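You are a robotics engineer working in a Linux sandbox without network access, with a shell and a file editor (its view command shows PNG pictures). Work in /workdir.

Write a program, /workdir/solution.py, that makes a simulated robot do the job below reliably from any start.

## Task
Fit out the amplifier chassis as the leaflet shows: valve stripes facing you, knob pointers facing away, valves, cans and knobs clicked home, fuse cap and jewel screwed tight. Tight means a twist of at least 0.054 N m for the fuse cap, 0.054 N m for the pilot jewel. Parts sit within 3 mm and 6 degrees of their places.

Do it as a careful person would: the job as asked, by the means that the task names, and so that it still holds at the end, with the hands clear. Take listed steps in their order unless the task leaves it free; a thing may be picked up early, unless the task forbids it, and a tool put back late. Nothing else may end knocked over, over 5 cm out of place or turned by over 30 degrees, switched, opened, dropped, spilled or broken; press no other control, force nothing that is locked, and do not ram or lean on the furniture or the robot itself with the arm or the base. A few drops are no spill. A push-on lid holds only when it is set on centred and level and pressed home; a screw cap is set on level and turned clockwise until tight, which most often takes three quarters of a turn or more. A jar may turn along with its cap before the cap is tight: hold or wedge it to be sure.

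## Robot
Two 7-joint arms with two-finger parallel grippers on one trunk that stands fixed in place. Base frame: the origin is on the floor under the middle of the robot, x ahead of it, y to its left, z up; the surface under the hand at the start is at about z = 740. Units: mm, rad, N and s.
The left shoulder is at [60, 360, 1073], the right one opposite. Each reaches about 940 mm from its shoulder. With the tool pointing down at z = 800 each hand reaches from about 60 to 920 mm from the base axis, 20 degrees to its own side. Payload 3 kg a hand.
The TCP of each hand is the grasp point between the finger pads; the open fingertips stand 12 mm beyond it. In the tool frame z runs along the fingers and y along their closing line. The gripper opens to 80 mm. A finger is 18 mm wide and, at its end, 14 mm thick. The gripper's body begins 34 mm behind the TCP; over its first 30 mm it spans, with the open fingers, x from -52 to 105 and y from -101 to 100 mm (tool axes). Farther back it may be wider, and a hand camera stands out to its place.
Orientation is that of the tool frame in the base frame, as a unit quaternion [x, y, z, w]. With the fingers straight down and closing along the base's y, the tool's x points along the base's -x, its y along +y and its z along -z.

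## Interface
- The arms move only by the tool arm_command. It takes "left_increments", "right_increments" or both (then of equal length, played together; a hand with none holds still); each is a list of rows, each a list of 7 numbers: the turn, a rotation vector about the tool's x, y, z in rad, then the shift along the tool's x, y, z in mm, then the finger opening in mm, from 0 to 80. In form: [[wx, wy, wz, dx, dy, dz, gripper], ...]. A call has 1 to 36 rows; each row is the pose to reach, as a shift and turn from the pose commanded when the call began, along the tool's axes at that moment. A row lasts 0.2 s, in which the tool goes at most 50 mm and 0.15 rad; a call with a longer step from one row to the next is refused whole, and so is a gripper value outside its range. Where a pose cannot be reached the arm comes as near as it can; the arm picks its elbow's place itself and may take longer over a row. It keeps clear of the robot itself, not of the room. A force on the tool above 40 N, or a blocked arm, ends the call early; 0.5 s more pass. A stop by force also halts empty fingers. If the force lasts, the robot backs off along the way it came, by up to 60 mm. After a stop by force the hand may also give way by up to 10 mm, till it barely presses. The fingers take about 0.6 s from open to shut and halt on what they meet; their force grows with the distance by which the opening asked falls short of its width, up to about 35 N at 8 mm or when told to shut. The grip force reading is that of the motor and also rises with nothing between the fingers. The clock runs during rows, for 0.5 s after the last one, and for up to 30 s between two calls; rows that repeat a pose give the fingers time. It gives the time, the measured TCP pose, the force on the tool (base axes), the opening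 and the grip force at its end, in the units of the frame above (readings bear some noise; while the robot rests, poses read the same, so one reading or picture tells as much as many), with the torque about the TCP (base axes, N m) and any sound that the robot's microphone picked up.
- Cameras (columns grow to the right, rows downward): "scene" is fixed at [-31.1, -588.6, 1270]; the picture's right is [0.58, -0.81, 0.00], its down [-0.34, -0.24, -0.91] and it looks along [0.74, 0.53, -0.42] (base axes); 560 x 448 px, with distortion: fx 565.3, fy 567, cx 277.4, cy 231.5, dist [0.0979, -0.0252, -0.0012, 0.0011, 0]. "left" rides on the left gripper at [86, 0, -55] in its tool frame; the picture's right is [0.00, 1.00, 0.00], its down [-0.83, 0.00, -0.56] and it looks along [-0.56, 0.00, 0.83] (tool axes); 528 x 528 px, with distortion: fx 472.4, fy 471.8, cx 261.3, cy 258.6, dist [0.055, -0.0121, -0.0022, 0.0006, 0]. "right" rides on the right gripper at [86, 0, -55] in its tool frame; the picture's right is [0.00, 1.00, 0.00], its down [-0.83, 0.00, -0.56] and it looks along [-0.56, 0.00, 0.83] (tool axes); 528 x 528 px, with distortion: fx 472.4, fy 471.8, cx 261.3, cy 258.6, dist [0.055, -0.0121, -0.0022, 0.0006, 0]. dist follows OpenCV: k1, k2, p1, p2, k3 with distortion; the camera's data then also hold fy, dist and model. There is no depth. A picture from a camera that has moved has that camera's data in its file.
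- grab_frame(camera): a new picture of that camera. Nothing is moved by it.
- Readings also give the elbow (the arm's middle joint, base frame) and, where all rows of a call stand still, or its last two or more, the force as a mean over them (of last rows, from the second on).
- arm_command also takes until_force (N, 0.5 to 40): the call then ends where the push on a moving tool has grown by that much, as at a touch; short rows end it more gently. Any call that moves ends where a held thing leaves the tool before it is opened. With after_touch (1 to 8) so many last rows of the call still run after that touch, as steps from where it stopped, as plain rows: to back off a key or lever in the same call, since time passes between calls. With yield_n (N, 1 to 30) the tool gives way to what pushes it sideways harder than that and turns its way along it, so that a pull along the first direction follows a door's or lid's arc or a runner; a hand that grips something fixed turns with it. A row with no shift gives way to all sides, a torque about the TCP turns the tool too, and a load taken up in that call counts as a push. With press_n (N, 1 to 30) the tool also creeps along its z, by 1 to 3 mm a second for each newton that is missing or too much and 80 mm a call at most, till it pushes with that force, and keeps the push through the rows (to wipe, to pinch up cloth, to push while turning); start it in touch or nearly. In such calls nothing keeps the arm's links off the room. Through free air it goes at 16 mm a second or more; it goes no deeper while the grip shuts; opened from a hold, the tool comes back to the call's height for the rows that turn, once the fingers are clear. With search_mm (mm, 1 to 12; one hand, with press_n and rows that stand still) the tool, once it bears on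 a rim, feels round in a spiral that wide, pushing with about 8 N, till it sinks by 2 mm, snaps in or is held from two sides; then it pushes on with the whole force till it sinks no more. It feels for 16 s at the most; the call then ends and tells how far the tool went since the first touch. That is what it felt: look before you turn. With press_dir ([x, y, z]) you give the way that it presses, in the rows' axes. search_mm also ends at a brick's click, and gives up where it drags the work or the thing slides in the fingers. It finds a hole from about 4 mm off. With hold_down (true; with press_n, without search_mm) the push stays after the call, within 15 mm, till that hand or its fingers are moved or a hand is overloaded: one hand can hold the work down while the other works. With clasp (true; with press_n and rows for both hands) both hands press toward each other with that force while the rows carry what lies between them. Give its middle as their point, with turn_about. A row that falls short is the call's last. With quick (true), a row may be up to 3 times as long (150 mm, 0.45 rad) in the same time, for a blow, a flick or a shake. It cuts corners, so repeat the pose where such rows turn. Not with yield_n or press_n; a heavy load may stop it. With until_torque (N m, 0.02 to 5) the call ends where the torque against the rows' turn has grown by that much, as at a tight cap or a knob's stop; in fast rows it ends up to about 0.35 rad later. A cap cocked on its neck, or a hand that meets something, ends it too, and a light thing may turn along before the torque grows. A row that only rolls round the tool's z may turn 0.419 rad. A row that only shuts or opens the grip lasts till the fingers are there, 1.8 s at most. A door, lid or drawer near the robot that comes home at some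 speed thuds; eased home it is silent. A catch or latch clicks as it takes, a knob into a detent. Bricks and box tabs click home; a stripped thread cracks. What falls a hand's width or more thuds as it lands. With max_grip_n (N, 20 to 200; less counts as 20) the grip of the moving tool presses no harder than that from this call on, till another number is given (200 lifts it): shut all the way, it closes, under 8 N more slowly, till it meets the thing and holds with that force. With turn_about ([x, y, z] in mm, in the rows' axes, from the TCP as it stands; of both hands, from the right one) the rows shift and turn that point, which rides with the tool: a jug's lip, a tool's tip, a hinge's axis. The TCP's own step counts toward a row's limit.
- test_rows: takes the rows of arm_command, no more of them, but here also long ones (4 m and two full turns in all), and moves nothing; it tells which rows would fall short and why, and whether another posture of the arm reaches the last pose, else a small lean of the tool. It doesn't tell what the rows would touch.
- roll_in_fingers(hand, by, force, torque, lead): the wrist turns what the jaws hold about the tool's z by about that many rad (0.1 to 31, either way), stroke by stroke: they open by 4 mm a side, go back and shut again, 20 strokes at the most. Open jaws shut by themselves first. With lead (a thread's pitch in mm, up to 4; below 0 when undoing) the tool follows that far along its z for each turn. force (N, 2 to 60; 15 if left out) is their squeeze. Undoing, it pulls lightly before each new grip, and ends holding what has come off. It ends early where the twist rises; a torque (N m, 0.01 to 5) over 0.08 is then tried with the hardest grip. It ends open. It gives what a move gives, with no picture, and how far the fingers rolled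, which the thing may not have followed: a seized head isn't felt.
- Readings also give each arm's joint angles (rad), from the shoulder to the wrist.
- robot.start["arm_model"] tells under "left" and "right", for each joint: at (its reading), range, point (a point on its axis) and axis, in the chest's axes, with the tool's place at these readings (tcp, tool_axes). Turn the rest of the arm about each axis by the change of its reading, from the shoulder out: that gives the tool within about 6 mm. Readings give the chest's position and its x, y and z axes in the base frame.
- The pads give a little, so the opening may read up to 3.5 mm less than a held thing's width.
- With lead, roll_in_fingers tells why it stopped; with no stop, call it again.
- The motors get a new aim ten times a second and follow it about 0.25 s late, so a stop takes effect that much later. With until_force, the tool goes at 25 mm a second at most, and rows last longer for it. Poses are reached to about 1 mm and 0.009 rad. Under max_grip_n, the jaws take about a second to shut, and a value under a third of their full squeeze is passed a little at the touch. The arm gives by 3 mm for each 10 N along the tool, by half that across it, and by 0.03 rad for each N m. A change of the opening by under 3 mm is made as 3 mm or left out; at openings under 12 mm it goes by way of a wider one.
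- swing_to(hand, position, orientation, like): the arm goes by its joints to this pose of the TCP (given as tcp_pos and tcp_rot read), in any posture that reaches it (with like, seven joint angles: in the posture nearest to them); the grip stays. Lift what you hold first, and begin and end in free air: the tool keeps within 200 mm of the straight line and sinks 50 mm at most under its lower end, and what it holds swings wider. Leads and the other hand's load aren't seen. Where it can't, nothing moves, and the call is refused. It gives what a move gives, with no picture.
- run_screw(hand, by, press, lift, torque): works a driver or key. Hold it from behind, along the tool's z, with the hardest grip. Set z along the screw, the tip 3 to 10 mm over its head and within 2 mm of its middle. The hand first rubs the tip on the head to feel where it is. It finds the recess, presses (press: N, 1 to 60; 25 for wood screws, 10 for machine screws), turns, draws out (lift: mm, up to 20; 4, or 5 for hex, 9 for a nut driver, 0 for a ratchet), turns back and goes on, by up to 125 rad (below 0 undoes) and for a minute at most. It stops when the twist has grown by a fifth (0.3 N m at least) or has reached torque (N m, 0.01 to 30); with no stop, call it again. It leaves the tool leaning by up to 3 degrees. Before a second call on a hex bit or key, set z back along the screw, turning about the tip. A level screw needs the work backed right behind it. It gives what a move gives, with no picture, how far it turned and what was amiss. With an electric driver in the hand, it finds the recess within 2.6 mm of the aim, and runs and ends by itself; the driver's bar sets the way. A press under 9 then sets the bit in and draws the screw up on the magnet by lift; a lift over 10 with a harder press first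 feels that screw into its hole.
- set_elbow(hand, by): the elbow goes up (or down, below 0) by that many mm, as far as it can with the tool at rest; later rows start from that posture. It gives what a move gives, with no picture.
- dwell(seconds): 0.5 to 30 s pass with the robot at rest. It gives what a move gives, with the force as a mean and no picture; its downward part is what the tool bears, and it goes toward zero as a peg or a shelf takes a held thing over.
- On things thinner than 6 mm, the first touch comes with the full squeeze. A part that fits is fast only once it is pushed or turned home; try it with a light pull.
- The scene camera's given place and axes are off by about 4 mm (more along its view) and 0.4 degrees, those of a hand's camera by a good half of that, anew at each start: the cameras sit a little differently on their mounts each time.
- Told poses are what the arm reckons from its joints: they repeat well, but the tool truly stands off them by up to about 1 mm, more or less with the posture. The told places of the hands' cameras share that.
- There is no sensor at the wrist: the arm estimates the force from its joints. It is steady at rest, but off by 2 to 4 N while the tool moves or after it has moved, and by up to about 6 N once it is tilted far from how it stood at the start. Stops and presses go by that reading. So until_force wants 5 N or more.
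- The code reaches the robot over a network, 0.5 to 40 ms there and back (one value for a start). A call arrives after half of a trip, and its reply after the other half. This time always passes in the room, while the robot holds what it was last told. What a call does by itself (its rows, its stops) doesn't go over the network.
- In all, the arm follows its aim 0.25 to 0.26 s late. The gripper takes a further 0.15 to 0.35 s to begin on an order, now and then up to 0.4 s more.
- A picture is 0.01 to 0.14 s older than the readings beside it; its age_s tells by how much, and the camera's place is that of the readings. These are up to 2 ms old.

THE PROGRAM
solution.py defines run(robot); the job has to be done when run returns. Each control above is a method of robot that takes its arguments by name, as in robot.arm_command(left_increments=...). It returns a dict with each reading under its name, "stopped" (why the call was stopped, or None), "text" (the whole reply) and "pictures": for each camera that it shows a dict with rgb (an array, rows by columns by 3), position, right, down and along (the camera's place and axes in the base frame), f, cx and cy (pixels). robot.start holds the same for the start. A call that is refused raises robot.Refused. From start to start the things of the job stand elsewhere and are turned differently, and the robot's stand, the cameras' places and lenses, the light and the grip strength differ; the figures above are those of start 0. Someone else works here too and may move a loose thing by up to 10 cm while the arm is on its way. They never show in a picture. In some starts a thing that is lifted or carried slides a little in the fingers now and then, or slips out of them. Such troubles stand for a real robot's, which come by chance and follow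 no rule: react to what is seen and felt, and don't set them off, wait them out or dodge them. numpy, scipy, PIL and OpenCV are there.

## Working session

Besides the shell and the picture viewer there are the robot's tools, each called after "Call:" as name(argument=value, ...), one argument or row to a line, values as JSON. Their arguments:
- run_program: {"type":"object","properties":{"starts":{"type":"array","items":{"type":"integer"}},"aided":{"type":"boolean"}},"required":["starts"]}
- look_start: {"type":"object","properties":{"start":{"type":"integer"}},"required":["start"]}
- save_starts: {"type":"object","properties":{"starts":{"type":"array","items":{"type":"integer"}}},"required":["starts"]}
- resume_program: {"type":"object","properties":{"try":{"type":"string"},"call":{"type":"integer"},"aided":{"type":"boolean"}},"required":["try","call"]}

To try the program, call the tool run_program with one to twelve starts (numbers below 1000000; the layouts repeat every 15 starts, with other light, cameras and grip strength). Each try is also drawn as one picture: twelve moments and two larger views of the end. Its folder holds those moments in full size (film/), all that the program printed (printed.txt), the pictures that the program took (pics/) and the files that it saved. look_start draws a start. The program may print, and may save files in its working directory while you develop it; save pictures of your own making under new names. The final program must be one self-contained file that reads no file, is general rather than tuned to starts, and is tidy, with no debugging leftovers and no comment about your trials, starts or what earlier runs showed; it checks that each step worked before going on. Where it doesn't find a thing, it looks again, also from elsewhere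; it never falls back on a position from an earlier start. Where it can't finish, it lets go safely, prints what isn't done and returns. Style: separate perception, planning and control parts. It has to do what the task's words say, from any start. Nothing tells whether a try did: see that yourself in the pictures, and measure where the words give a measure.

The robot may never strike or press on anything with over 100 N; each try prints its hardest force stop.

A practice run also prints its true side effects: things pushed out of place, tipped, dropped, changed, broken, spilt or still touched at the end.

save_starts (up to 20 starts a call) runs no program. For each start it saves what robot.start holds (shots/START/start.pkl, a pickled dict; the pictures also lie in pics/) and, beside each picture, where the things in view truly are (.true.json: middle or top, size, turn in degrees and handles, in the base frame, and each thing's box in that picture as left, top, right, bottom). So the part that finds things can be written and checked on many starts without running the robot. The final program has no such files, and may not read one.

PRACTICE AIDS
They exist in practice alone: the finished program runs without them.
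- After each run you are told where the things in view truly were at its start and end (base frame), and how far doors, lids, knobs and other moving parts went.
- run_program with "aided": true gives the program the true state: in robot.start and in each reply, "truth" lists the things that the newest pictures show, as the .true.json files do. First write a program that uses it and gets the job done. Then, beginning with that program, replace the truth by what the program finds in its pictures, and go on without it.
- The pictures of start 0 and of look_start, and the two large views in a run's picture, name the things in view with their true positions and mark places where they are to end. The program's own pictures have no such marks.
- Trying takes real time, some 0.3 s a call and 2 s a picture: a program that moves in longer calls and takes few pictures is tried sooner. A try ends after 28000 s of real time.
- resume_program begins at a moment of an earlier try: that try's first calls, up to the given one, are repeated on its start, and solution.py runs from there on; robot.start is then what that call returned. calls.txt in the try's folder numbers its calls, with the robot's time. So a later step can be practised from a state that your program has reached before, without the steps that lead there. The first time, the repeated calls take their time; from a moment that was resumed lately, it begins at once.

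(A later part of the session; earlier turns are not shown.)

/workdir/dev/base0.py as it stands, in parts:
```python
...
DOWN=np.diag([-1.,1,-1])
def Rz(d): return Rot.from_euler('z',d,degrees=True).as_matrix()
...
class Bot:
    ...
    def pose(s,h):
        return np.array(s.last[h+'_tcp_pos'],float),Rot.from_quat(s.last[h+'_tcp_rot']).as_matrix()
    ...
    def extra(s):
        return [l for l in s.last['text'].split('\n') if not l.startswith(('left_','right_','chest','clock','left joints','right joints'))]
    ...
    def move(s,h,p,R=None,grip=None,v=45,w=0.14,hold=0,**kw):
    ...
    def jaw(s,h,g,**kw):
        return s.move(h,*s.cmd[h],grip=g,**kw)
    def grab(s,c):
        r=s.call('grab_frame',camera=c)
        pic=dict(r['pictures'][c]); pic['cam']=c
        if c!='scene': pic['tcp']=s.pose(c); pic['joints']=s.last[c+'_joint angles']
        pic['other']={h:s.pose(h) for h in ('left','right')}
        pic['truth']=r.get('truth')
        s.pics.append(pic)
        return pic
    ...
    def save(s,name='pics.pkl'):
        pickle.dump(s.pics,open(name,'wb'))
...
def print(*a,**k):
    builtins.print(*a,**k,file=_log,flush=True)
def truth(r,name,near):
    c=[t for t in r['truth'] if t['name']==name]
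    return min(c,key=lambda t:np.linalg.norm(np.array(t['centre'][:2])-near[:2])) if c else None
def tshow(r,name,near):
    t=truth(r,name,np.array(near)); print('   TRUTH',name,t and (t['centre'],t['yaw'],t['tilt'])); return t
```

Call:
run_program(
  starts=[12,27,42,57,72,87],
  aided=true,
)

```text
start 12: the program crashed; ended at 70 s after 70 calls; force stops 0; side effects: none; picture: runs/006_start12/film.png
truly, at the start (base frame, mm): amplifier chassis middle [698.0, -25.0, 811.0], turned -90.0 degrees; mains fuse middle [731.0, -270.0, 768.0], turned -90.0 degrees; power valve middle [806.0, 342.0, 768.0], turned -65.0 degrees; power valve middle [873.0, 302.0, 768.0], turned 51.0 degrees; power valve middle [764.0, 276.0, 768.0], turned -69.0 degrees; power valve middle [814.0, 230.0, 807.0], turned -96.0 degrees; preamp valve middle [672.0, 270.0, 768.0], turned 87.0 degrees; preamp valve middle [742.0, 230.0, 793.0], turned -78.0 degrees; rectifier valve middle [529.0, 79.0, 767.0], turned 114.0 degrees; screening can middle [788.0, -296.0, 772.0], turned 133.0 degrees; screening can middle [885.0, -426.0, 768.0], turned -90.0 degrees; pointer knob middle [501.0, -257.0, 751.0], turned -92.0 degrees; pointer knob middle [547.0, -123.0, 761.0], turned -159.0 degrees; pointer knob middle [534.0, -344.0, 761.0], turned -118.0 degrees; pointer knob middle [570.0, -385.0, 761.0], turned 7.0 degrees; pilot jewel middle [643.0, -369.0, 762.0], turned -89.0 degrees
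truly, at the end (base frame, mm): amplifier chassis middle [698.0, -25.0, 811.0], turned -90.0 degrees; mains fuse middle [690.0, -175.0, 820.0], turned -127.0 degrees; power valve middle [806.0, 342.0, 768.0], turned -65.0 degrees; power valve middle [873.0, 302.0, 768.0], turned 51.0 degrees; power valve middle [764.0, 276.0, 768.0], turned -69.0 degrees; power valve middle [814.0, 230.0, 807.0], turned -96.0 degrees; preamp valve middle [672.0, 270.0, 768.0], turned 87.0 degrees; preamp valve middle [742.0, 230.0, 793.0], turned -78.0 degrees; rectifier valve middle [529.0, 79.0, 767.0], turned 114.0 degrees; screening can middle [780.0, -299.0, 773.0], turned -161.0 degrees; screening can middle [885.0, -426.0, 768.0], turned -90.0 degrees; pointer knob middle [501.0, -257.0, 751.0], turned -92.0 degrees; pointer knob middle [547.0, -123.0, 761.0], turned -159.0 degrees; pointer knob middle [534.0, -344.0, 761.0], turned -118.0 degrees; pointer knob middle [570.0, -385.0, 761.0], turned 7.0 degrees; pilot jewel middle [628.0, -175.0, 819.0], turned 107.0 degrees
Traceback (most recent call last):
  File "solution.py", line 117, in run
    try: screw(b,V)
         ~~~~~^^^^^
  File "solution.py", line 111, in screw
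    pick('fuse cap',cap['centre'][:2],cap['centre'][2]+12,Rz(60)@DOWN)
                    ~~~^^^^^^^^^^
TypeError: 'NoneType' object is not subscriptable

start 27: the program ran to its end; ended at 117 s after 123 calls; force stops 7, the hardest at 40 N; side effects: none; picture: runs/006_start27/film.png
truly, at the start (base frame, mm): amplifier chassis middle [698.0, -25.0, 811.0], turned -90.0 degrees; mains fuse middle [731.0, -270.0, 768.0], turned -90.0 degrees; power valve middle [806.0, 342.0, 768.0], turned -65.0 degrees; power valve middle [873.0, 302.0, 768.0], turned 51.0 degrees; power valve middle [764.0, 276.0, 768.0], turned -69.0 degrees; power valve middle [814.0, 230.0, 807.0], turned -96.0 degrees; preamp valve middle [672.0, 270.0, 768.0], turned 87.0 degrees; preamp valve middle [742.0, 230.0, 793.0], turned -78.0 degrees; rectifier valve middle [529.0, 79.0, 767.0], turned 114.0 degrees; screening can middle [788.0, -296.0, 772.0], turned 133.0 degrees; screening can middle [885.0, -426.0, 768.0], turned -90.0 degrees; pointer knob middle [501.0, -257.0, 751.0], turned -92.0 degrees; pointer knob middle [547.0, -123.0, 761.0], turned -159.0 degrees; pointer knob middle [534.0, -344.0, 761.0], turned -118.0 degrees; pointer knob middle [570.0, -385.0, 761.0], turned 7.0 degrees; fuse cap middle [535.0, -83.0, 764.0], turned 83.0 degrees
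truly, at the end (base frame, mm): amplifier chassis middle [698.0, -25.0, 811.0], turned -90.0 degrees; mains fuse middle [672.0, -166.0, 807.0], turned -160.0 degrees; power valve middle [806.0, 342.0, 768.0], turned -65.0 degrees; power valve middle [873.0, 302.0, 768.0], turned 51.0 degrees; power valve middle [764.0, 276.0, 768.0], turned -69.0 degrees; power valve middle [814.0, 230.0, 807.0], turned -96.0 degrees; preamp valve middle [672.0, 270.0, 768.0], turned 87.0 degrees; preamp valve middle [742.0, 230.0, 793.0], turned -78.0 degrees; rectifier valve middle [529.0, 79.0, 767.0], turned 114.0 degrees; screening can middle [771.0, -301.0, 772.0], turned -175.0 degrees; screening can middle [885.0, -426.0, 768.0], turned -90.0 degrees; pointer knob middle [501.0, -257.0, 751.0], turned -92.0 degrees; pointer knob middle [547.0, -123.0, 761.0], turned -159.0 degrees; pointer knob middle [534.0, -344.0, 761.0], turned -118.0 degrees; pointer knob middle [570.0, -385.0, 761.0], turned 7.0 degrees; fuse cap middle [709.0, -210.0, 814.0], turned -176.0 degrees

start 42: the program ran to its end; ended at 168 s after 57 calls; force stops 0; side effects: none; picture: runs/006_start42/film.png
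truly, at the start (base frame, mm): amplifier chassis middle [698.0, -25.0, 811.0], turned -90.0 degrees; mains fuse middle [731.0, -270.0, 768.0], turned -90.0 degrees; power valve middle [806.0, 342.0, 768.0], turned -65.0 degrees; power valve middle [873.0, 302.0, 768.0], turned 51.0 degrees; power valve middle [764.0, 275.0, 768.0], turned -69.0 degrees; power valve middle [814.0, 230.0, 807.0], turned -96.0 degrees; preamp valve middle [672.0, 270.0, 768.0], turned 87.0 degrees; preamp valve middle [742.0, 230.0, 793.0], turned -78.0 degrees; rectifier valve middle [529.0, 79.0, 767.0], turned 114.0 degrees; screening can middle [788.0, -296.0, 772.0], turned 133.0 degrees; screening can middle [885.0, -427.0, 768.0], turned -90.0 degrees; pointer knob middle [501.0, -257.0, 751.0], turned -92.0 degrees; pointer knob middle [547.0, -123.0, 761.0], turned -159.0 degrees; pointer knob middle [534.0, -344.0, 761.0], turned -118.0 degrees; pointer knob middle [570.0, -385.0, 761.0], turned 7.0 degrees; fuse cap middle [535.0, -83.0, 764.0], turned 83.0 degrees
truly, at the end (base frame, mm): amplifier chassis middle [699.0, -25.0, 811.0], turned -90.0 degrees; power valve middle [806.0, 342.0, 768.0], turned -64.0 degrees; power valve middle [873.0, 302.0, 768.0], turned 51.0 degrees; power valve middle [764.0, 275.0, 768.0], turned -69.0 degrees; power valve middle [814.0, 230.0, 807.0], turned -96.0 degrees; preamp valve middle [672.0, 270.0, 768.0], turned 87.0 degrees; preamp valve middle [742.0, 230.0, 793.0], turned -78.0 degrees; rectifier valve middle [529.0, 78.0, 767.0], turned 114.0 degrees; screening can middle [781.0, -300.0, 772.0], turned -162.0 degrees; screening can middle [885.0, -427.0, 768.0], turned -90.0 degrees; pointer knob middle [501.0, -257.0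, 751.0], turned -92.0 degrees; pointer knob middle [547.0, -123.0, 761.0], turned -159.0 degrees; pointer knob middle [534.0, -344.0, 761.0], turned -118.0 degrees; pointer knob middle [570.0, -385.0, 761.0], turned 7.0 degrees; fuse cap middle [692.0, -175.0, 829.0], turned -18.0 degrees; pilot jewel middle [639.0, -296.0, 762.0], turned -59.0 degrees

start 57: the program ran to its end; ended at 154 s after 57 calls; force stops 0; side effects: none; picture: runs/006_start57/film.png
truly, at the start (base frame, mm): amplifier chassis middle [698.0, -25.0, 811.0], turned -90.0 degrees; mains fuse middle [731.0, -270.0, 768.0], turned -90.0 degrees; power valve middle [806.0, 342.0, 768.0], turned -65.0 degrees; power valve middle [873.0, 302.0, 768.0], turned 51.0 degrees; power valve middle [764.0, 275.0, 768.0], turned -69.0 degrees; power valve middle [814.0, 230.0, 807.0], turned -96.0 degrees; preamp valve middle [672.0, 270.0, 768.0], turned 87.0 degrees; preamp valve middle [742.0, 230.0, 793.0], turned -78.0 degrees; rectifier valve middle [529.0, 79.0, 767.0], turned 114.0 degrees; screening can middle [788.0, -296.0, 772.0], turned 133.0 degrees; screening can middle [885.0, -427.0, 768.0], turned -90.0 degrees; pointer knob middle [501.0, -257.0, 751.0], turned -92.0 degrees; pointer knob middle [547.0, -123.0, 761.0], turned -159.0 degrees; pointer knob middle [534.0, -344.0, 761.0], turned -118.0 degrees; pointer knob middle [570.0, -385.0, 761.0], turned 7.0 degrees; fuse cap middle [535.0, -83.0, 764.0], turned 83.0 degrees
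truly, at the end (base frame, mm): amplifier chassis middle [698.0, -25.0, 811.0], turned -90.0 degrees; power valve middle [806.0, 342.0, 768.0], turned -65.0 degrees; power valve middle [873.0, 302.0, 768.0], turned 51.0 degrees; power valve middle [764.0, 275.0, 768.0], turned -69.0 degrees; power valve middle [814.0, 230.0, 807.0], turned -96.0 degrees; preamp valve middle [672.0, 270.0, 768.0], turned 87.0 degrees; preamp valve middle [742.0, 230.0, 793.0], turned -78.0 degrees; rectifier valve middle [529.0, 79.0, 767.0], turned 114.0 degrees; screening can middle [778.0, -300.0, 772.0], turned -164.0 degrees; screening can middle [885.0, -427.0, 768.0], turned -90.0 degrees; pointer knob middle [501.0, -257.0, 751.0], turned -92.0 degrees; pointer knob middle [547.0, -123.0, 761.0], turned -159.0 degrees; pointer knob middle [534.0, -344.0, 761.0], turned -118.0 degrees; pointer knob middle [570.0, -385.0, 761.0], turned 7.0 degrees; fuse cap middle [690.0, -175.0, 829.0], turned 120.0 degrees; pilot jewel middle [628.0, -175.0, 818.0], turned 25.0 degrees

start 72: the program ran to its end; ended at 151 s after 57 calls; force stops 0; side effects: none; picture: runs/006_start72/film.png
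truly, at the start (base frame, mm): amplifier chassis middle [698.0, -25.0, 811.0], turned -90.0 degrees; mains fuse middle [731.0, -270.0, 768.0], turned -90.0 degrees; power valve middle [806.0, 342.0, 768.0], turned -65.0 degrees; power valve middle [873.0, 302.0, 768.0], turned 51.0 degrees; power valve middle [764.0, 276.0, 768.0], turned -69.0 degrees; power valve middle [814.0, 230.0, 807.0], turned -96.0 degrees; preamp valve middle [672.0, 270.0, 768.0], turned 87.0 degrees; preamp valve middle [742.0, 230.0, 793.0], turned -78.0 degrees; rectifier valve middle [529.0, 79.0, 767.0], turned 114.0 degrees; screening can middle [788.0, -296.0, 772.0], turned 133.0 degrees; screening can middle [885.0, -426.0, 768.0], turned -90.0 degrees; pointer knob middle [501.0, -257.0, 751.0], turned -92.0 degrees; pointer knob middle [547.0, -123.0, 761.0], turned -159.0 degrees; pointer knob middle [534.0, -344.0, 761.0], turned -118.0 degrees; pointer knob middle [570.0, -385.0, 761.0], turned 7.0 degrees; fuse cap middle [535.0, -83.0, 764.0], turned 83.0 degrees
truly, at the end (base frame, mm): amplifier chassis middle [698.0, -25.0, 811.0], turned -90.0 degrees; mains fuse middle [709.0, -156.0, 807.0], turned -44.0 degrees; power valve middle [806.0, 342.0, 768.0], turned -65.0 degrees; power valve middle [873.0, 302.0, 768.0], turned 51.0 degrees; power valve middle [764.0, 276.0, 768.0], turned -69.0 degrees; power valve middle [814.0, 230.0, 807.0], turned -96.0 degrees; preamp valve middle [672.0, 270.0, 768.0], turned 87.0 degrees; preamp valve middle [742.0, 230.0, 793.0], turned -78.0 degrees; rectifier valve middle [529.0, 79.0, 767.0], turned 114.0 degrees; screening can middle [777.0, -299.0, 773.0], turned -165.0 degrees; screening can middle [885.0, -426.0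, 768.0], turned -90.0 degrees; pointer knob middle [501.0, -257.0, 751.0], turned -92.0 degrees; pointer knob middle [547.0, -123.0, 761.0], turned -159.0 degrees; pointer knob middle [534.0, -344.0, 761.0], turned -118.0 degrees; pointer knob middle [570.0, -385.0, 761.0], turned 7.0 degrees; fuse cap middle [690.0, -175.0, 829.0], turned 134.0 degrees

start 87: the program ran to its end; ended at 161 s after 57 calls; force stops 0; side effects: none; picture: runs/006_start87/film.png
truly, at the start (base frame, mm): amplifier chassis middle [698.0, -25.0, 811.0], turned -90.0 degrees; mains fuse middle [731.0, -270.0, 768.0], turned -90.0 degrees; power valve middle [806.0, 342.0, 768.0], turned -65.0 degrees; power valve middle [873.0, 302.0, 768.0], turned 51.0 degrees; power valve middle [764.0, 275.0, 768.0], turned -69.0 degrees; power valve middle [814.0, 230.0, 807.0], turned -96.0 degrees; preamp valve middle [672.0, 270.0, 768.0], turned 87.0 degrees; preamp valve middle [742.0, 230.0, 793.0], turned -78.0 degrees; rectifier valve middle [529.0, 79.0, 767.0], turned 114.0 degrees; screening can middle [788.0, -296.0, 772.0], turned 133.0 degrees; screening can middle [885.0, -427.0, 768.0], turned -90.0 degrees; pointer knob middle [501.0, -257.0, 751.0], turned -92.0 degrees; pointer knob middle [547.0, -123.0, 761.0], turned -159.0 degrees; pointer knob middle [534.0, -344.0, 761.0], turned -118.0 degrees; pointer knob middle [570.0, -385.0, 761.0], turned 7.0 degrees; fuse cap middle [535.0, -83.0, 764.0], turned 83.0 degrees
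truly, at the end (base frame, mm): amplifier chassis middle [698.0, -25.0, 811.0], turned -90.0 degrees; power valve middle [806.0, 342.0, 768.0], turned -65.0 degrees; power valve middle [873.0, 302.0, 768.0], turned 51.0 degrees; power valve middle [764.0, 275.0, 768.0], turned -69.0 degrees; power valve middle [814.0, 230.0, 807.0], turned -96.0 degrees; preamp valve middle [672.0, 270.0, 768.0], turned 87.0 degrees; preamp valve middle [742.0, 230.0, 793.0], turned -78.0 degrees; rectifier valve middle [529.0, 79.0, 767.0], turned 114.0 degrees; screening can middle [777.0, -300.0, 772.0], turned -166.0 degrees; screening can middle [885.0, -427.0, 768.0], turned -90.0 degrees; pointer knob middle [501.0, -257.0, 751.0], turned -92.0 degrees; pointer knob middle [547.0, -123.0, 761.0], turned -159.0 degrees; pointer knob middle [534.0, -344.0, 761.0], turned -118.0 degrees; pointer knob middle [570.0, -385.0, 761.0], turned 7.0 degrees; fuse cap middle [690.0, -175.0, 829.0], turned 130.0 degrees; pilot jewel middle [628.0, -175.0, 818.0], turned 25.0 degrees
```

```bash
cd /workdir; grep VARIANT runs/006*/log.txt
```

```text
runs/006_start12/log.txt:VARIANT 0
runs/006_start27/log.txt:VARIANT 3
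runs/006_start42/log.txt:VARIANT 2
runs/006_start57/log.txt:VARIANT 2
runs/006_start72/log.txt:VARIANT 2
runs/006_start87/log.txt:VARIANT 2
```

```bash
cd /workdir; f(){ sed 's/err \[[^]]*\] \[[^]]*\]//; s/move right //; s/real [0-9.]* sim [0-9.]* //; s/.stops so far[^N]*N.//' | cut -c1-190; }; echo == 12; grep -E "^step|^regrip|stopped" runs/006_start12/log.txt | f;  for s in 57 87 72; do echo == $s; grep -E "^roll|PICK" runs/006_start$s/log.txt | f; done; echo; echo == 27;  grep -E "PICK|TRUTH|stopped" runs/006_start27/log.txt | f | cut -c1-120 | head -30; echo == 72; sed -n '/PICK mains/,/PICK fuse/p' runs/006_start72/log.txt | f | cut -c1-120
```

```text
== 12
pos [ 628.  -175.2  825.7]  F [1.4, 0.4, 1.1] T [0.1, 0.16, 0.02] op 18.7 34.1 ['stopped in row 9 (right hand): the force on the tool changed by as much as was asked; the commanded pose now 
step hand yaw 55.0 z 825.6 Tz 0.11 F [0.2, 1.0, 0.4] (821.0, -35.0) []
step hand yaw 30.4 z 825.5 Tz 0.08 F [1.0, -0.9, 0.0] (821.0, -59.0) []
step hand yaw 5.2 z 825.4 Tz 0.05 F [1.1, 2.3, 0.1] (821.0, -85.0) []
step hand yaw -19.7 z 825.2 Tz -0.08 F [3.5, 0.2, -1.4] (821.0, -109.0) []
step hand yaw -45.0 z 825.1 Tz 0.1 F [0.5, 3.4, -0.8] (821.0, -135.0) []
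step hand yaw -69.9 z 825.0 Tz 0.12 F [0.8, 3.6, -2.9] (821.0, -160.0) []
step hand yaw -95.1 z 824.9 Tz 0.0 F [2.8, 3.7, -4.4] (820.0, 175.0) []
step hand yaw -119.8 z 824.6 Tz 0.08 F [2.5, 3.3, -3.9] (820.0, 150.0) []
regrip hand yaw 79.8 z 825.9 Tz 0.05 F [3.8, -0.6, 0.5] (820.0, 151.0) []
step hand yaw 54.4 z 825.8 Tz 0.07 F [1.7, -0.1, 0.0] (820.0, 125.0) []
step hand yaw 29.7 z 825.7 Tz 0.07 F [2.1, -1.0, -1.0] (820.0, 101.0) []
step hand yaw 4.7 z 825.6 Tz 0.05 F [0.5, 2.9, 2.0] (820.0, 76.0) []
step hand yaw -20.3 z 825.5 Tz 0.01 F [0.7, -2.0, -0.2] (820.0, 51.0) []
step hand yaw -45.5 z 825.4 Tz -0.06 F [1.8, 0.4, 1.1] (820.0, 25.0) []
step hand yaw -70.6 z 825.3 Tz 0.11 F [0.6, 1.8, -0.2] (820.0, 0.0) []
step hand yaw -95.1 z 825.2 Tz -0.09 F [1.7, 0.5, 1.0] (820.0, -24.0) []
step hand yaw -120.3 z 825.2 Tz -0.04 F [1.4, 0.0, -0.1] (820.0, -49.0) []
regrip hand yaw 80.2 z 825.4 Tz 0.04 F [2.1, 0.2, 0.9] (820.0, -50.0) []
step hand yaw 54.8 z 825.2 Tz 0.04 F [1.5, 0.7, 1.5] (819.0, -77.0) []
step hand yaw 30.0 z 825.1 Tz 0.07 F [0.0, 0.0, 0.1] (819.0, -102.0) []
step hand yaw 5.2 z 825.0 Tz 0.06 F [2.4, 1.1, -3.1] (819.0, -128.0) []
step hand yaw -20.3 z 825.0 Tz 0.01 F [1.8, 0.6, -2.9] (819.0, -153.0) []
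step hand yaw -45.0 z 824.9 Tz -0.01 F [0.4, 0.8, -2.8] (819.0, -178.0) []
step hand yaw -69.9 z 824.8 Tz 0.04 F [1.0, 0.9, -1.9] (819.0, 157.0) []
step hand yaw -94.9 z 824.7 Tz 0.06 F [3.0, 1.6, -5.6] (819.0, 132.0) []
step hand yaw -120.3 z 824.6 Tz 0.01 F [4.4, 2.8, -2.5] (819.0, 106.0) []
regrip hand yaw 80.0 z 825.5 Tz -0.06 F [4.6, -0.4, 0.0] (819.0, 107.0) []
pos [ 690.6 -174.9  856. ]  F [2.8, 2.2, 0.3] T [-0.17, 0.31, 0.07] op 5.0 34.3 ['stopped in row 4 (right hand): the force on the tool changed by as much as was asked; the commanded pose now
== 57
PICK pilot jewel
roll hand yaw 31.4 z 824.9 Tz 0.01 F [0.9, 0.6, -0.3] (820.0, 121.0) ['fingers rolled: 3.997', 'strokes: 3']
roll hand yaw -16.4 z 823.8 Tz 0.11 F [0.0, -0.3, 1.7] (819.0, -108.0) ['fingers rolled: 3.997', 'strokes: 3']
roll hand yaw -64.8 z 822.9 Tz 0.07 F [1.3, 0.0, 1.1] (818.0, 25.0) ['fingers rolled: 3.997', 'strokes: 3']
PICK mains fuse
PICK fuse cap
roll hand yaw 31.8 z 845.9 Tz 0.06 F [0.3, 0.4, 0.6] (831.0, -141.0) ['fingers rolled: 3.997', 'strokes: 3']
roll hand yaw -16.6 z 846.6 Tz 0.01 F [0.4, 0.0, 1.0] (830.0, -11.0) ['fingers rolled: 3.997', 'strokes: 3']
roll hand yaw -64.7 z 846.2 Tz 0.03 F [-0.3, 0.5, 0.1] (829.0, 120.0) ['fingers rolled: 3.997', 'strokes: 3']
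== 87
PICK pilot jewel
roll hand yaw 31.6 z 825.1 Tz 0.04 F [1.0, -0.2, -0.2] (820.0, 121.0) ['fingers rolled: 3.997', 'strokes: 3']
roll hand yaw -16.3 z 823.9 Tz -0.02 F [-0.3, -0.8, 0.9] (819.0, -107.0) ['fingers rolled: 3.997', 'strokes: 3']
roll hand yaw -64.2 z 822.7 Tz -0.03 F [1.8, 1.9, 0.2] (818.0, 25.0) ['fingers rolled: 3.997', 'strokes: 3']
PICK mains fuse
PICK fuse cap
roll hand yaw 32.2 z 846.1 Tz 0.08 F [-1.6, 0.2, 1.5] (831.0, -126.0) ['fingers rolled: 3.997', 'strokes: 3']
roll hand yaw -41.4 z 846.7 Tz 0.16 F [-0.7, 1.4, 0.3] (830.0, 0.0) ['fingers rolled: 3.997', 'strokes: 3']
roll hand yaw -89.8 z 846.6 Tz -0.18 F [-1.2, 0.4, 1.5] (829.0, 130.0) ['fingers rolled: 3.997', 'strokes: 2']
== 72
PICK pilot jewel
roll hand yaw 31.8 z 823.8 Tz -0.05 F [1.0, 0.2, -1.2] (820.0, 121.0) ['fingers rolled: 3.997', 'strokes: 3']
roll hand yaw -16.2 z 823.0 Tz 0.07 F [-0.4, 0.3, -1.6] (819.0, -107.0) ['fingers rolled: 3.997', 'strokes: 3']
roll hand yaw -64.8 z 822.0 Tz -0.05 F [-0.4, -1.3, 0.5] (818.0, 23.0) ['fingers rolled: 3.997', 'strokes: 3']
PICK mains fuse
PICK fuse cap
roll hand yaw 31.4 z 848.6 Tz 0.03 F [-1.4, -1.2, -0.4] (831.0, -126.0) ['fingers rolled: 3.997', 'strokes: 3']
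roll hand yaw -16.8 z 847.8 Tz 0.0 F [0.3, -1.9, 0.8] (830.0, 4.0) ['fingers rolled: 3.997', 'strokes: 3']
roll hand yaw -65.1 z 847.4 Tz 0.06 F [-0.6, 0.1, -0.7] (829.0, 134.0) ['fingers rolled: 3.997', 'strokes: 3']

== 27
PICK pilot jewel
   TRUTH pilot jewel None
   TRUTH pilot jewel None
   TRUTH pilot jewel None
pos [ 628.2 -174.7  824.3]  F [0.4, 0.3, -1.2] T [0.01, 0.01, 0.4] op 18.9 34.0 ['stopped in row 10 (right hand): the fo
   TRUTH pilot jewel None
   TRUTH pilot jewel None
   TRUTH pilot jewel None
step hand yaw -50.1 z 816.5 Tz 0.21 F [0.8, 0.4, -0.3] None [, 'stopped in row 2 (right hand): the force on the tool pas
   TRUTH pilot jewel None
   TRUTH pilot jewel None
PICK mains fuse
   TRUTH mains fuse ([731.0, -270.0, 768.0], -90.0, 0)
   TRUTH mains fuse ([731.0, -269.0, 880.0], -91.0, 1)
pos [ 690.6 -174.5  858.2]  F [0.5, -1.3, 1.3] T [0.38, -0.02, 0.36] op 5.1 33.7 [, 'stopped in row 4 (right hand): the 
   TRUTH mains fuse ([680.0, -184.0, 818.0], 30.0, 139)
PICK fuse cap
   TRUTH fuse cap ([535.0, -83.0, 764.0], 83.0, 0)
   TRUTH fuse cap ([535.0, -83.0, 888.0], 83.0, 1)
   TRUTH fuse cap ([690.0, -175.0, 844.0], 103.0, 1)
pos [ 690.  -175.5  853. ]  F [-0.2, -0.6, 0.3] T [-0.18, -0.11, 0.2] op 20.4 33.4 [, 'stopped in row 4 (right hand): th
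   TRUTH fuse cap ([690.0, -176.0, 842.0], 103.0, 1)
   TRUTH fuse cap ([672.0, -196.0, 814.0], -28.0, 88)
step hand yaw -89.6 z 835.9 Tz 0.36 F [-0.3, -0.2, -1.1] (814.0, -56.0) [, 'stopped in row 2 (right hand): the force on 
   TRUTH fuse cap ([710.0, -210.0, 814.0], -175.0, 89)
step hand yaw -64.4 z 836.1 Tz 0.19 F [1.6, -0.4, -0.8] (814.0, -176.0) [, 'stopped in row 2 (right hand): the force on 
step hand yaw -76.5 z 835.8 Tz 0.24 F [1.1, -0.3, -0.1] (814.0, -176.0) [, 'stopped in row 2 (right hand): the force on 
   TRUTH fuse cap ([709.0, -210.0, 814.0], -176.0, 88)
   TRUTH fuse cap ([709.0, -210.0, 814.0], -176.0, 88)
== 72
PICK mains fuse
pos [ 731.1 -269.2  879.7]  F [0.7, 0.2, -1.5] T [-0.09, 0.08, 0.05] op 25.2 0.1 []
   TRUTH mains fuse ([731.0, -270.0, 768.0], -90.0, 0)
pos [ 731.5 -269.9  807.8]  F [0.5, -0.1, 0.0] T [0.05, 0.03, 0.14] op 25.2 0.1 []
pos [ 732.2 -269.6  793.2]  F [-7.0, -1.6, 19.9] T [0.09, -0.41, 0.11] op 24.1 0.0 []
pos [ 731.9 -269.6  788.5]  F [-3.7, 0.7, 8.7] T [-0.09, -0.02, 0.05] op 5.1 41.0 []
pos [ 731.4 -269.8  900.3]  F [0.3, -1.3, -1.8] T [0.09, 0.07, 0.01] op 5.1 41.2 []
   TRUTH mains fuse ([731.0, -270.0, 880.0], -90.0, 0)
pos [ 690.3 -174.4  901. ]  F [0.0, -1.1, -2.4] T [0.09, -0.14, -0.07] op 5.1 41.3 []
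pos [ 689.7 -175.3  859.4]  F [1.6, 0.0, -0.8] T [-0.02, 0.18, 0.08] op 5.1 41.3 []
pos [ 689.9 -175.5  859. ]  F [1.6, -0.3, -0.7] T [0.07, 0.16, 0.14] op 5.1 41.1 ['stopped in row 1 (right hand): the fo
pos [ 689.9 -175.5  859. ]  F [1.4, 0.1, -0.4] T [-0.02, 0.17, 0.14] op 20.1 0.1 []
pos [ 689.  -175.3  899.6]  F [-0.4, -0.6, -1.1] T [0.08, -0.04, 0.06] op 20.1 0.1 []
   TRUTH mains fuse ([702.0, -162.0, 817.0], 29.0, 132)
PICK fuse cap
```

```bash
cd /workdir; cat dev/base0.py > solution.py; cat >> solution.py <<'EOF'
def screw(b,V):
    h='right'; C=np.array(truth(b.r.start,'amplifier chassis',np.zeros(2))['centre'])*[1,1,0]+[2,0,0]
    def pick(n,p,z,R,g=40):
        print('PICK',n)
        b.move(h,[*p,880],R,grip=g); t=tshow(b.grab(h),n,p)
        if t: p=t['centre'][:2]
        b.move(h,[*p,z+25]); b.move(h,[*p,z],v=10); b.jaw(h,0)
        b.move(h,[*p,900]); tshow(b.grab(h),n,p)
    def turn(n,S):
        b.move(h,S+[0,0,900],Rz(80)@DOWN); b.move(h,S+[0,0,860 if n=='fuse cap' else 840]); tshow(b.grab(h),n,S)
        b.move(h,S+[0,0,815],v=2,until_force=6); tshow(b.grab(h),n,S)
        b.verbose=False
        def line(tag):
            t=truth(b.last,n,S); R=b.pose(h)[1]@DOWN.T
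            print(tag,'hand yaw %.1f z %.1f'%(np.degrees(np.arctan2(R[1,0],R[0,0])),b.pose(h)[0][2]),'Tz',b.last[h+'_wrist_torque'][2],'F',b.last[h+'_force'],t and (t['centre'][2],t['yaw']),[e[:90] for e in b.extra()])
        for st in range(7):
            if st<3:
                for k in range(2):
                    b.move(h,b.cmd[h][0]-[0,0,.3],Rz(-100)@b.cmd[h][1],w=0.35); line('fast')
            elif V==0:
                for k in range(10):
                    b.move(h,b.cmd[h][0],Rz(-20)@b.cmd[h][1],w=0.18); line('step')
            else:
                for k in range(3):
                    b.move(h,b.cmd[h][0],Rz(-65)@b.cmd[h][1],w=0.12,until_torque=[0,0.08,0.15][V]); line('stroke')
            b.cmd[h]=b.pose(h); b.jaw(h,30); R=b.pose(h)[1]@DOWN.T; a=np.degrees(np.arctan2(R[1,0],R[0,0])); z=b.pose(h)[0][2]
            b.move(h,S+[0,0,z],Rz((80+a)/2)@DOWN,w=0.4); b.move(h,S+[0,0,z],Rz(80)@DOWN,w=0.4); b.jaw(h,0); line('regrip')
        b.verbose=True
        b.jaw(h,35); b.move(h,S+[0,0,900]); tshow(b.grab(h),n,S)
    if C[0]>690:
        pick('pilot jewel',[643,-369],766,Rz(0)@DOWN,32)
        turn('pilot jewel',C+[-72,-150,0])
        return
    pick('mains fuse',[681,-220],783,Rz(90)@DOWN,25)
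    S=C+[-10,-150,0]
    b.move(h,S+[0,0,900],Rz(50)@DOWN); b.move(h,S+[0,0,860])
    b.move(h,S+[0,0,832],v=2,until_force=6)
    if b.pose(h)[0][2]>842: b.jaw(h,0,hold=3,press_n=8,search_mm=3)
    b.jaw(h,20); b.move(h,S+[0,0,900]); tshow(b.grab(h),'mains fuse',S)
    pick('fuse cap',[646,-196],779,Rz(90)@DOWN)
    turn('fuse cap',S)
def run(robot):
    b=Bot(robot)
    V=int(robot.start['pictures']['scene']['rgb'].astype(int).sum())%3
    print('VARIANT',V)
    try: screw(b,V)
    finally: b.save()
EOF
```

```text
(no output)
```

Call:
run_program(
  starts=[12,57,87,0,30,60],
  aided=true,
)

```text
start 12: the program ran to its end; ended at 69 s after 61 calls; force stops 0; side effects: none; picture: runs/007_start12/film.png
truly, at the start (base frame, mm): amplifier chassis middle [698.0, -25.0, 811.0], turned -90.0 degrees; mains fuse middle [731.0, -270.0, 768.0], turned -90.0 degrees; power valve middle [806.0, 342.0, 768.0], turned -65.0 degrees; power valve middle [873.0, 302.0, 768.0], turned 51.0 degrees; power valve middle [764.0, 276.0, 768.0], turned -69.0 degrees; power valve middle [814.0, 230.0, 807.0], turned -96.0 degrees; preamp valve middle [672.0, 270.0, 768.0], turned 87.0 degrees; preamp valve middle [742.0, 230.0, 793.0], turned -78.0 degrees; rectifier valve middle [529.0, 79.0, 767.0], turned 114.0 degrees; screening can middle [788.0, -296.0, 772.0], turned 133.0 degrees; screening can middle [885.0, -426.0, 768.0], turned -90.0 degrees; pointer knob middle [501.0, -257.0, 751.0], turned -92.0 degrees; pointer knob middle [547.0, -123.0, 761.0], turned -159.0 degrees; pointer knob middle [534.0, -344.0, 761.0], turned -118.0 degrees; pointer knob middle [570.0, -385.0, 761.0], turned 7.0 degrees; pilot jewel middle [643.0, -369.0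, 762.0], turned -89.0 degrees
truly, at the end (base frame, mm): amplifier chassis middle [698.0, -25.0, 811.0], turned -90.0 degrees; power valve middle [806.0, 342.0, 768.0], turned -65.0 degrees; power valve middle [873.0, 302.0, 768.0], turned 51.0 degrees; power valve middle [764.0, 276.0, 768.0], turned -69.0 degrees; power valve middle [814.0, 230.0, 807.0], turned -96.0 degrees; preamp valve middle [672.0, 270.0, 768.0], turned 87.0 degrees; preamp valve middle [742.0, 230.0, 793.0], turned -78.0 degrees; rectifier valve middle [529.0, 79.0, 767.0], turned 114.0 degrees; screening can middle [788.0, -296.0, 772.0], turned 133.0 degrees; screening can middle [885.0, -426.0, 768.0], turned -90.0 degrees; pointer knob middle [501.0, -257.0, 751.0], turned -92.0 degrees; pointer knob middle [547.0, -123.0, 761.0], turned -159.0 degrees; pointer knob middle [534.0, -344.0, 761.0], turned -118.0 degrees; fuse cap middle [535.0, -83.0, 764.0], turned 83.0 degrees; pilot jewel middle [628.0, -175.0, 818.0], turned -9.0 degrees; amplifier board middle [793.0, -25.0, 754.0], turned -90.0 degrees

start 57: the program ran to its end; ended at 98 s after 89 calls; force stops 0; side effects: none; picture: runs/007_start57/film.png
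truly, at the start (base frame, mm): amplifier chassis middle [698.0, -25.0, 811.0], turned -90.0 degrees; mains fuse middle [731.0, -270.0, 768.0], turned -90.0 degrees; power valve middle [806.0, 342.0, 768.0], turned -65.0 degrees; power valve middle [873.0, 302.0, 768.0], turned 51.0 degrees; power valve middle [764.0, 275.0, 768.0], turned -69.0 degrees; power valve middle [814.0, 230.0, 807.0], turned -96.0 degrees; preamp valve middle [672.0, 270.0, 768.0], turned 87.0 degrees; preamp valve middle [742.0, 230.0, 793.0], turned -78.0 degrees; rectifier valve middle [529.0, 79.0, 767.0], turned 114.0 degrees; screening can middle [788.0, -296.0, 772.0], turned 133.0 degrees; screening can middle [885.0, -427.0, 768.0], turned -90.0 degrees; pointer knob middle [501.0, -257.0, 751.0], turned -92.0 degrees; pointer knob middle [547.0, -123.0, 761.0], turned -159.0 degrees; pointer knob middle [534.0, -344.0, 761.0], turned -118.0 degrees; pointer knob middle [570.0, -385.0, 761.0], turned 7.0 degrees; fuse cap middle [535.0, -83.0, 764.0], turned 83.0 degrees
truly, at the end (base frame, mm): amplifier chassis middle [698.0, -25.0, 811.0], turned -90.0 degrees; power valve middle [806.0, 342.0, 768.0], turned -65.0 degrees; power valve middle [873.0, 302.0, 768.0], turned 51.0 degrees; power valve middle [764.0, 275.0, 768.0], turned -69.0 degrees; power valve middle [814.0, 230.0, 807.0], turned -96.0 degrees; preamp valve middle [672.0, 270.0, 768.0], turned 87.0 degrees; preamp valve middle [742.0, 230.0, 793.0], turned -78.0 degrees; rectifier valve middle [529.0, 79.0, 767.0], turned 114.0 degrees; screening can middle [788.0, -296.0, 772.0], turned 133.0 degrees; screening can middle [885.0, -427.0, 768.0], turned -90.0 degrees; pointer knob middle [501.0, -257.0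, 751.0], turned -92.0 degrees; pointer knob middle [547.0, -123.0, 761.0], turned -159.0 degrees; pointer knob middle [534.0, -344.0, 761.0], turned -118.0 degrees; pointer knob middle [570.0, -385.0, 761.0], turned 7.0 degrees; fuse cap middle [535.0, -83.0, 764.0], turned 83.0 degrees; pilot jewel middle [628.0, -175.0, 818.0], turned -10.0 degrees

start 87: the program ran to its end; ended at 68 s after 61 calls; force stops 0; side effects: none; picture: runs/007_start87/film.png
truly, at the start (base frame, mm): amplifier chassis middle [698.0, -25.0, 811.0], turned -90.0 degrees; mains fuse middle [731.0, -270.0, 768.0], turned -90.0 degrees; power valve middle [806.0, 342.0, 768.0], turned -65.0 degrees; power valve middle [873.0, 302.0, 768.0], turned 51.0 degrees; power valve middle [764.0, 275.0, 768.0], turned -69.0 degrees; power valve middle [814.0, 230.0, 807.0], turned -96.0 degrees; preamp valve middle [672.0, 270.0, 768.0], turned 87.0 degrees; preamp valve middle [742.0, 230.0, 793.0], turned -78.0 degrees; rectifier valve middle [529.0, 79.0, 767.0], turned 114.0 degrees; screening can middle [788.0, -296.0, 772.0], turned 133.0 degrees; screening can middle [885.0, -427.0, 768.0], turned -90.0 degrees; pointer knob middle [501.0, -257.0, 751.0], turned -92.0 degrees; pointer knob middle [547.0, -123.0, 761.0], turned -159.0 degrees; pointer knob middle [534.0, -344.0, 761.0], turned -118.0 degrees; pointer knob middle [570.0, -385.0, 761.0], turned 7.0 degrees; fuse cap middle [535.0, -83.0, 764.0], turned 83.0 degrees
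truly, at the end (base frame, mm): amplifier chassis middle [698.0, -25.0, 811.0], turned -90.0 degrees; power valve middle [806.0, 342.0, 768.0], turned -65.0 degrees; power valve middle [873.0, 302.0, 768.0], turned 51.0 degrees; power valve middle [764.0, 275.0, 768.0], turned -69.0 degrees; power valve middle [814.0, 230.0, 807.0], turned -96.0 degrees; preamp valve middle [672.0, 270.0, 768.0], turned 87.0 degrees; preamp valve middle [742.0, 230.0, 793.0], turned -78.0 degrees; rectifier valve middle [529.0, 79.0, 767.0], turned 114.0 degrees; screening can middle [885.0, -427.0, 768.0], turned -90.0 degrees; pointer knob middle [501.0, -257.0, 751.0], turned -92.0 degrees; pointer knob middle [547.0, -123.0, 761.0], turned -159.0 degrees; pointer knob middle [534.0, -344.0, 761.0], turned -118.0 degrees; pointer knob middle [570.0, -385.0, 761.0], turned 7.0 degrees; fuse cap middle [535.0, -83.0, 764.0], turned 83.0 degrees; pilot jewel middle [628.0, -175.0, 818.0], turned -9.0 degrees; amplifier board middle [793.0, -25.0, 754.0], turned -90.0 degrees

start 0: the program ran to its end; ended at 82 s after 74 calls; force stops 0; side effects: none; picture: runs/007_start0/film.png
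truly, at the start (base frame, mm): amplifier chassis middle [648.0, 25.0, 811.0], turned -90.0 degrees; mains fuse middle [681.0, -220.0, 768.0], turned -90.0 degrees; power valve middle [694.0, 439.0, 756.0], turned 82.0 degrees; power valve middle [802.0, 375.0, 768.0], turned 30.0 degrees; power valve middle [499.0, 173.0, 768.0], turned -144.0 degrees; power valve middle [764.0, 280.0, 807.0], turned -96.0 degrees; preamp valve middle [487.0, 116.0, 768.0], turned 78.0 degrees; preamp valve middle [837.0, 275.0, 767.0], turned -66.0 degrees; rectifier valve middle [673.0, 310.0, 769.0], turned -58.0 degrees; screening can middle [786.0, -259.0, 772.0], turned 56.0 degrees; screening can middle [772.0, -370.0, 769.0], turned -90.0 degrees; pointer knob middle [482.0, -277.0, 761.0], turned 154.0 degrees; pointer knob middle [616.0, -246.0, 761.0], turned 145.0 degrees; pointer knob middle [465.0, -117.0, 751.0], turned 86.0 degrees; pointer knob middle [653.0, -319.0, 761.0], turned 179.0 degrees; fuse cap middle [646.0, -196.0, 764.0], turned 97.0 degrees
truly, at the end (base frame, mm): amplifier chassis middle [648.0, 25.0, 811.0], turned -90.0 degrees; power valve middle [694.0, 439.0, 756.0], turned 82.0 degrees; power valve middle [802.0, 375.0, 768.0], turned 30.0 degrees; power valve middle [499.0, 173.0, 768.0], turned -144.0 degrees; power valve middle [764.0, 280.0, 807.0], turned -96.0 degrees; preamp valve middle [487.0, 116.0, 768.0], turned 78.0 degrees; preamp valve middle [837.0, 275.0, 767.0], turned -66.0 degrees; rectifier valve middle [673.0, 310.0, 769.0], turned -58.0 degrees; screening can middle [786.0, -259.0, 772.0], turned 56.0 degrees; screening can middle [772.0, -370.0, 769.0], turned -90.0 degrees; pointer knob middle [482.0, -277.0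, 761.0], turned 154.0 degrees; pointer knob middle [616.0, -246.0, 761.0], turned 145.0 degrees; pointer knob middle [653.0, -319.0, 761.0], turned 179.0 degrees; fuse cap middle [640.0, -125.0, 828.0], turned 94.0 degrees; pilot jewel middle [717.0, -371.0, 750.0], turned 2.0 degrees; amplifier board middle [743.0, 25.0, 754.0], turned -90.0 degrees

start 30: the program ran to its end; ended at 111 s after 102 calls; force stops 0; side effects: none; picture: runs/007_start30/film.png
truly, at the start (base frame, mm): amplifier chassis middle [648.0, 25.0, 811.0], turned -90.0 degrees; mains fuse middle [681.0, -220.0, 768.0], turned -90.0 degrees; power valve middle [694.0, 439.0, 756.0], turned 82.0 degrees; power valve middle [802.0, 375.0, 768.0], turned 30.0 degrees; power valve middle [499.0, 173.0, 768.0], turned -144.0 degrees; power valve middle [764.0, 280.0, 807.0], turned -96.0 degrees; preamp valve middle [487.0, 116.0, 768.0], turned 78.0 degrees; preamp valve middle [837.0, 275.0, 767.0], turned -66.0 degrees; rectifier valve middle [673.0, 310.0, 769.0], turned -58.0 degrees; screening can middle [786.0, -259.0, 772.0], turned 56.0 degrees; screening can middle [772.0, -370.0, 769.0], turned -90.0 degrees; pointer knob middle [482.0, -277.0, 761.0], turned 154.0 degrees; pointer knob middle [616.0, -246.0, 761.0], turned 145.0 degrees; pointer knob middle [465.0, -117.0, 751.0], turned 86.0 degrees; pointer knob middle [653.0, -319.0, 761.0], turned 179.0 degrees; fuse cap middle [646.0, -196.0, 764.0], turned 97.0 degrees
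truly, at the end (base frame, mm): amplifier chassis middle [648.0, 25.0, 811.0], turned -90.0 degrees; power valve middle [694.0, 439.0, 756.0], turned 82.0 degrees; power valve middle [802.0, 375.0, 768.0], turned 30.0 degrees; power valve middle [499.0, 173.0, 768.0], turned -144.0 degrees; power valve middle [764.0, 280.0, 807.0], turned -96.0 degrees; preamp valve middle [487.0, 116.0, 768.0], turned 78.0 degrees; preamp valve middle [837.0, 275.0, 767.0], turned -66.0 degrees; rectifier valve middle [673.0, 310.0, 769.0], turned -58.0 degrees; screening can middle [772.0, -370.0, 769.0], turned -90.0 degrees; pointer knob middle [465.0, -117.0, 751.0], turned 86.0 degrees; fuse cap middle [640.0, -125.0, 828.0], turned 88.0 degrees; amplifier board middle [743.0, 25.0, 754.0], turned -90.0 degrees; leaflet middle [902.0, 25.0, 885.0], turned -90.0 degrees; tuner box middle [633.0, -428.0, 749.0], turned -3.0 degrees; plectrum tin middle [528.0, -430.0, 748.0], turned -84.0 degrees; album middle [748.0, -455.0, 748.0], turned -95.0 degrees

start 60: the program ran to its end; ended at 83 s after 74 calls; force stops 0; side effects: none; picture: runs/007_start60/film.png
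truly, at the start (base frame, mm): amplifier chassis middle [648.0, 25.0, 811.0], turned -90.0 degrees; mains fuse middle [681.0, -220.0, 768.0], turned -90.0 degrees; power valve middle [694.0, 439.0, 756.0], turned 82.0 degrees; power valve middle [802.0, 375.0, 768.0], turned 30.0 degrees; power valve middle [500.0, 173.0, 768.0], turned -144.0 degrees; power valve middle [764.0, 280.0, 807.0], turned -96.0 degrees; preamp valve middle [487.0, 116.0, 768.0], turned 78.0 degrees; preamp valve middle [837.0, 274.0, 767.0], turned -66.0 degrees; rectifier valve middle [673.0, 309.0, 769.0], turned -58.0 degrees; screening can middle [786.0, -260.0, 772.0], turned 56.0 degrees; screening can middle [772.0, -370.0, 769.0], turned -90.0 degrees; pointer knob middle [482.0, -277.0, 761.0], turned 154.0 degrees; pointer knob middle [616.0, -246.0, 761.0], turned 145.0 degrees; pointer knob middle [465.0, -117.0, 751.0], turned 86.0 degrees; pointer knob middle [653.0, -319.0, 761.0], turned 179.0 degrees; fuse cap middle [646.0, -196.0, 764.0], turned 97.0 degrees
truly, at the end (base frame, mm): amplifier chassis middle [648.0, 25.0, 811.0], turned -90.0 degrees; power valve middle [694.0, 439.0, 756.0], turned 82.0 degrees; power valve middle [802.0, 375.0, 768.0], turned 30.0 degrees; power valve middle [500.0, 173.0, 768.0], turned -144.0 degrees; power valve middle [764.0, 280.0, 807.0], turned -96.0 degrees; preamp valve middle [487.0, 116.0, 768.0], turned 78.0 degrees; preamp valve middle [837.0, 274.0, 767.0], turned -66.0 degrees; rectifier valve middle [673.0, 309.0, 769.0], turned -58.0 degrees; screening can middle [786.0, -260.0, 772.0], turned 56.0 degrees; screening can middle [772.0, -370.0, 769.0], turned -90.0 degrees; pointer knob middle [616.0, -246.0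, 761.0], turned 145.0 degrees; pointer knob middle [465.0, -117.0, 751.0], turned 86.0 degrees; pointer knob middle [653.0, -319.0, 761.0], turned 179.0 degrees; fuse cap middle [640.0, -125.0, 828.0], turned 94.0 degrees; pilot jewel middle [717.0, -371.0, 750.0], turned 2.0 degrees; amplifier board middle [743.0, 25.0, 754.0], turned -90.0 degrees
```

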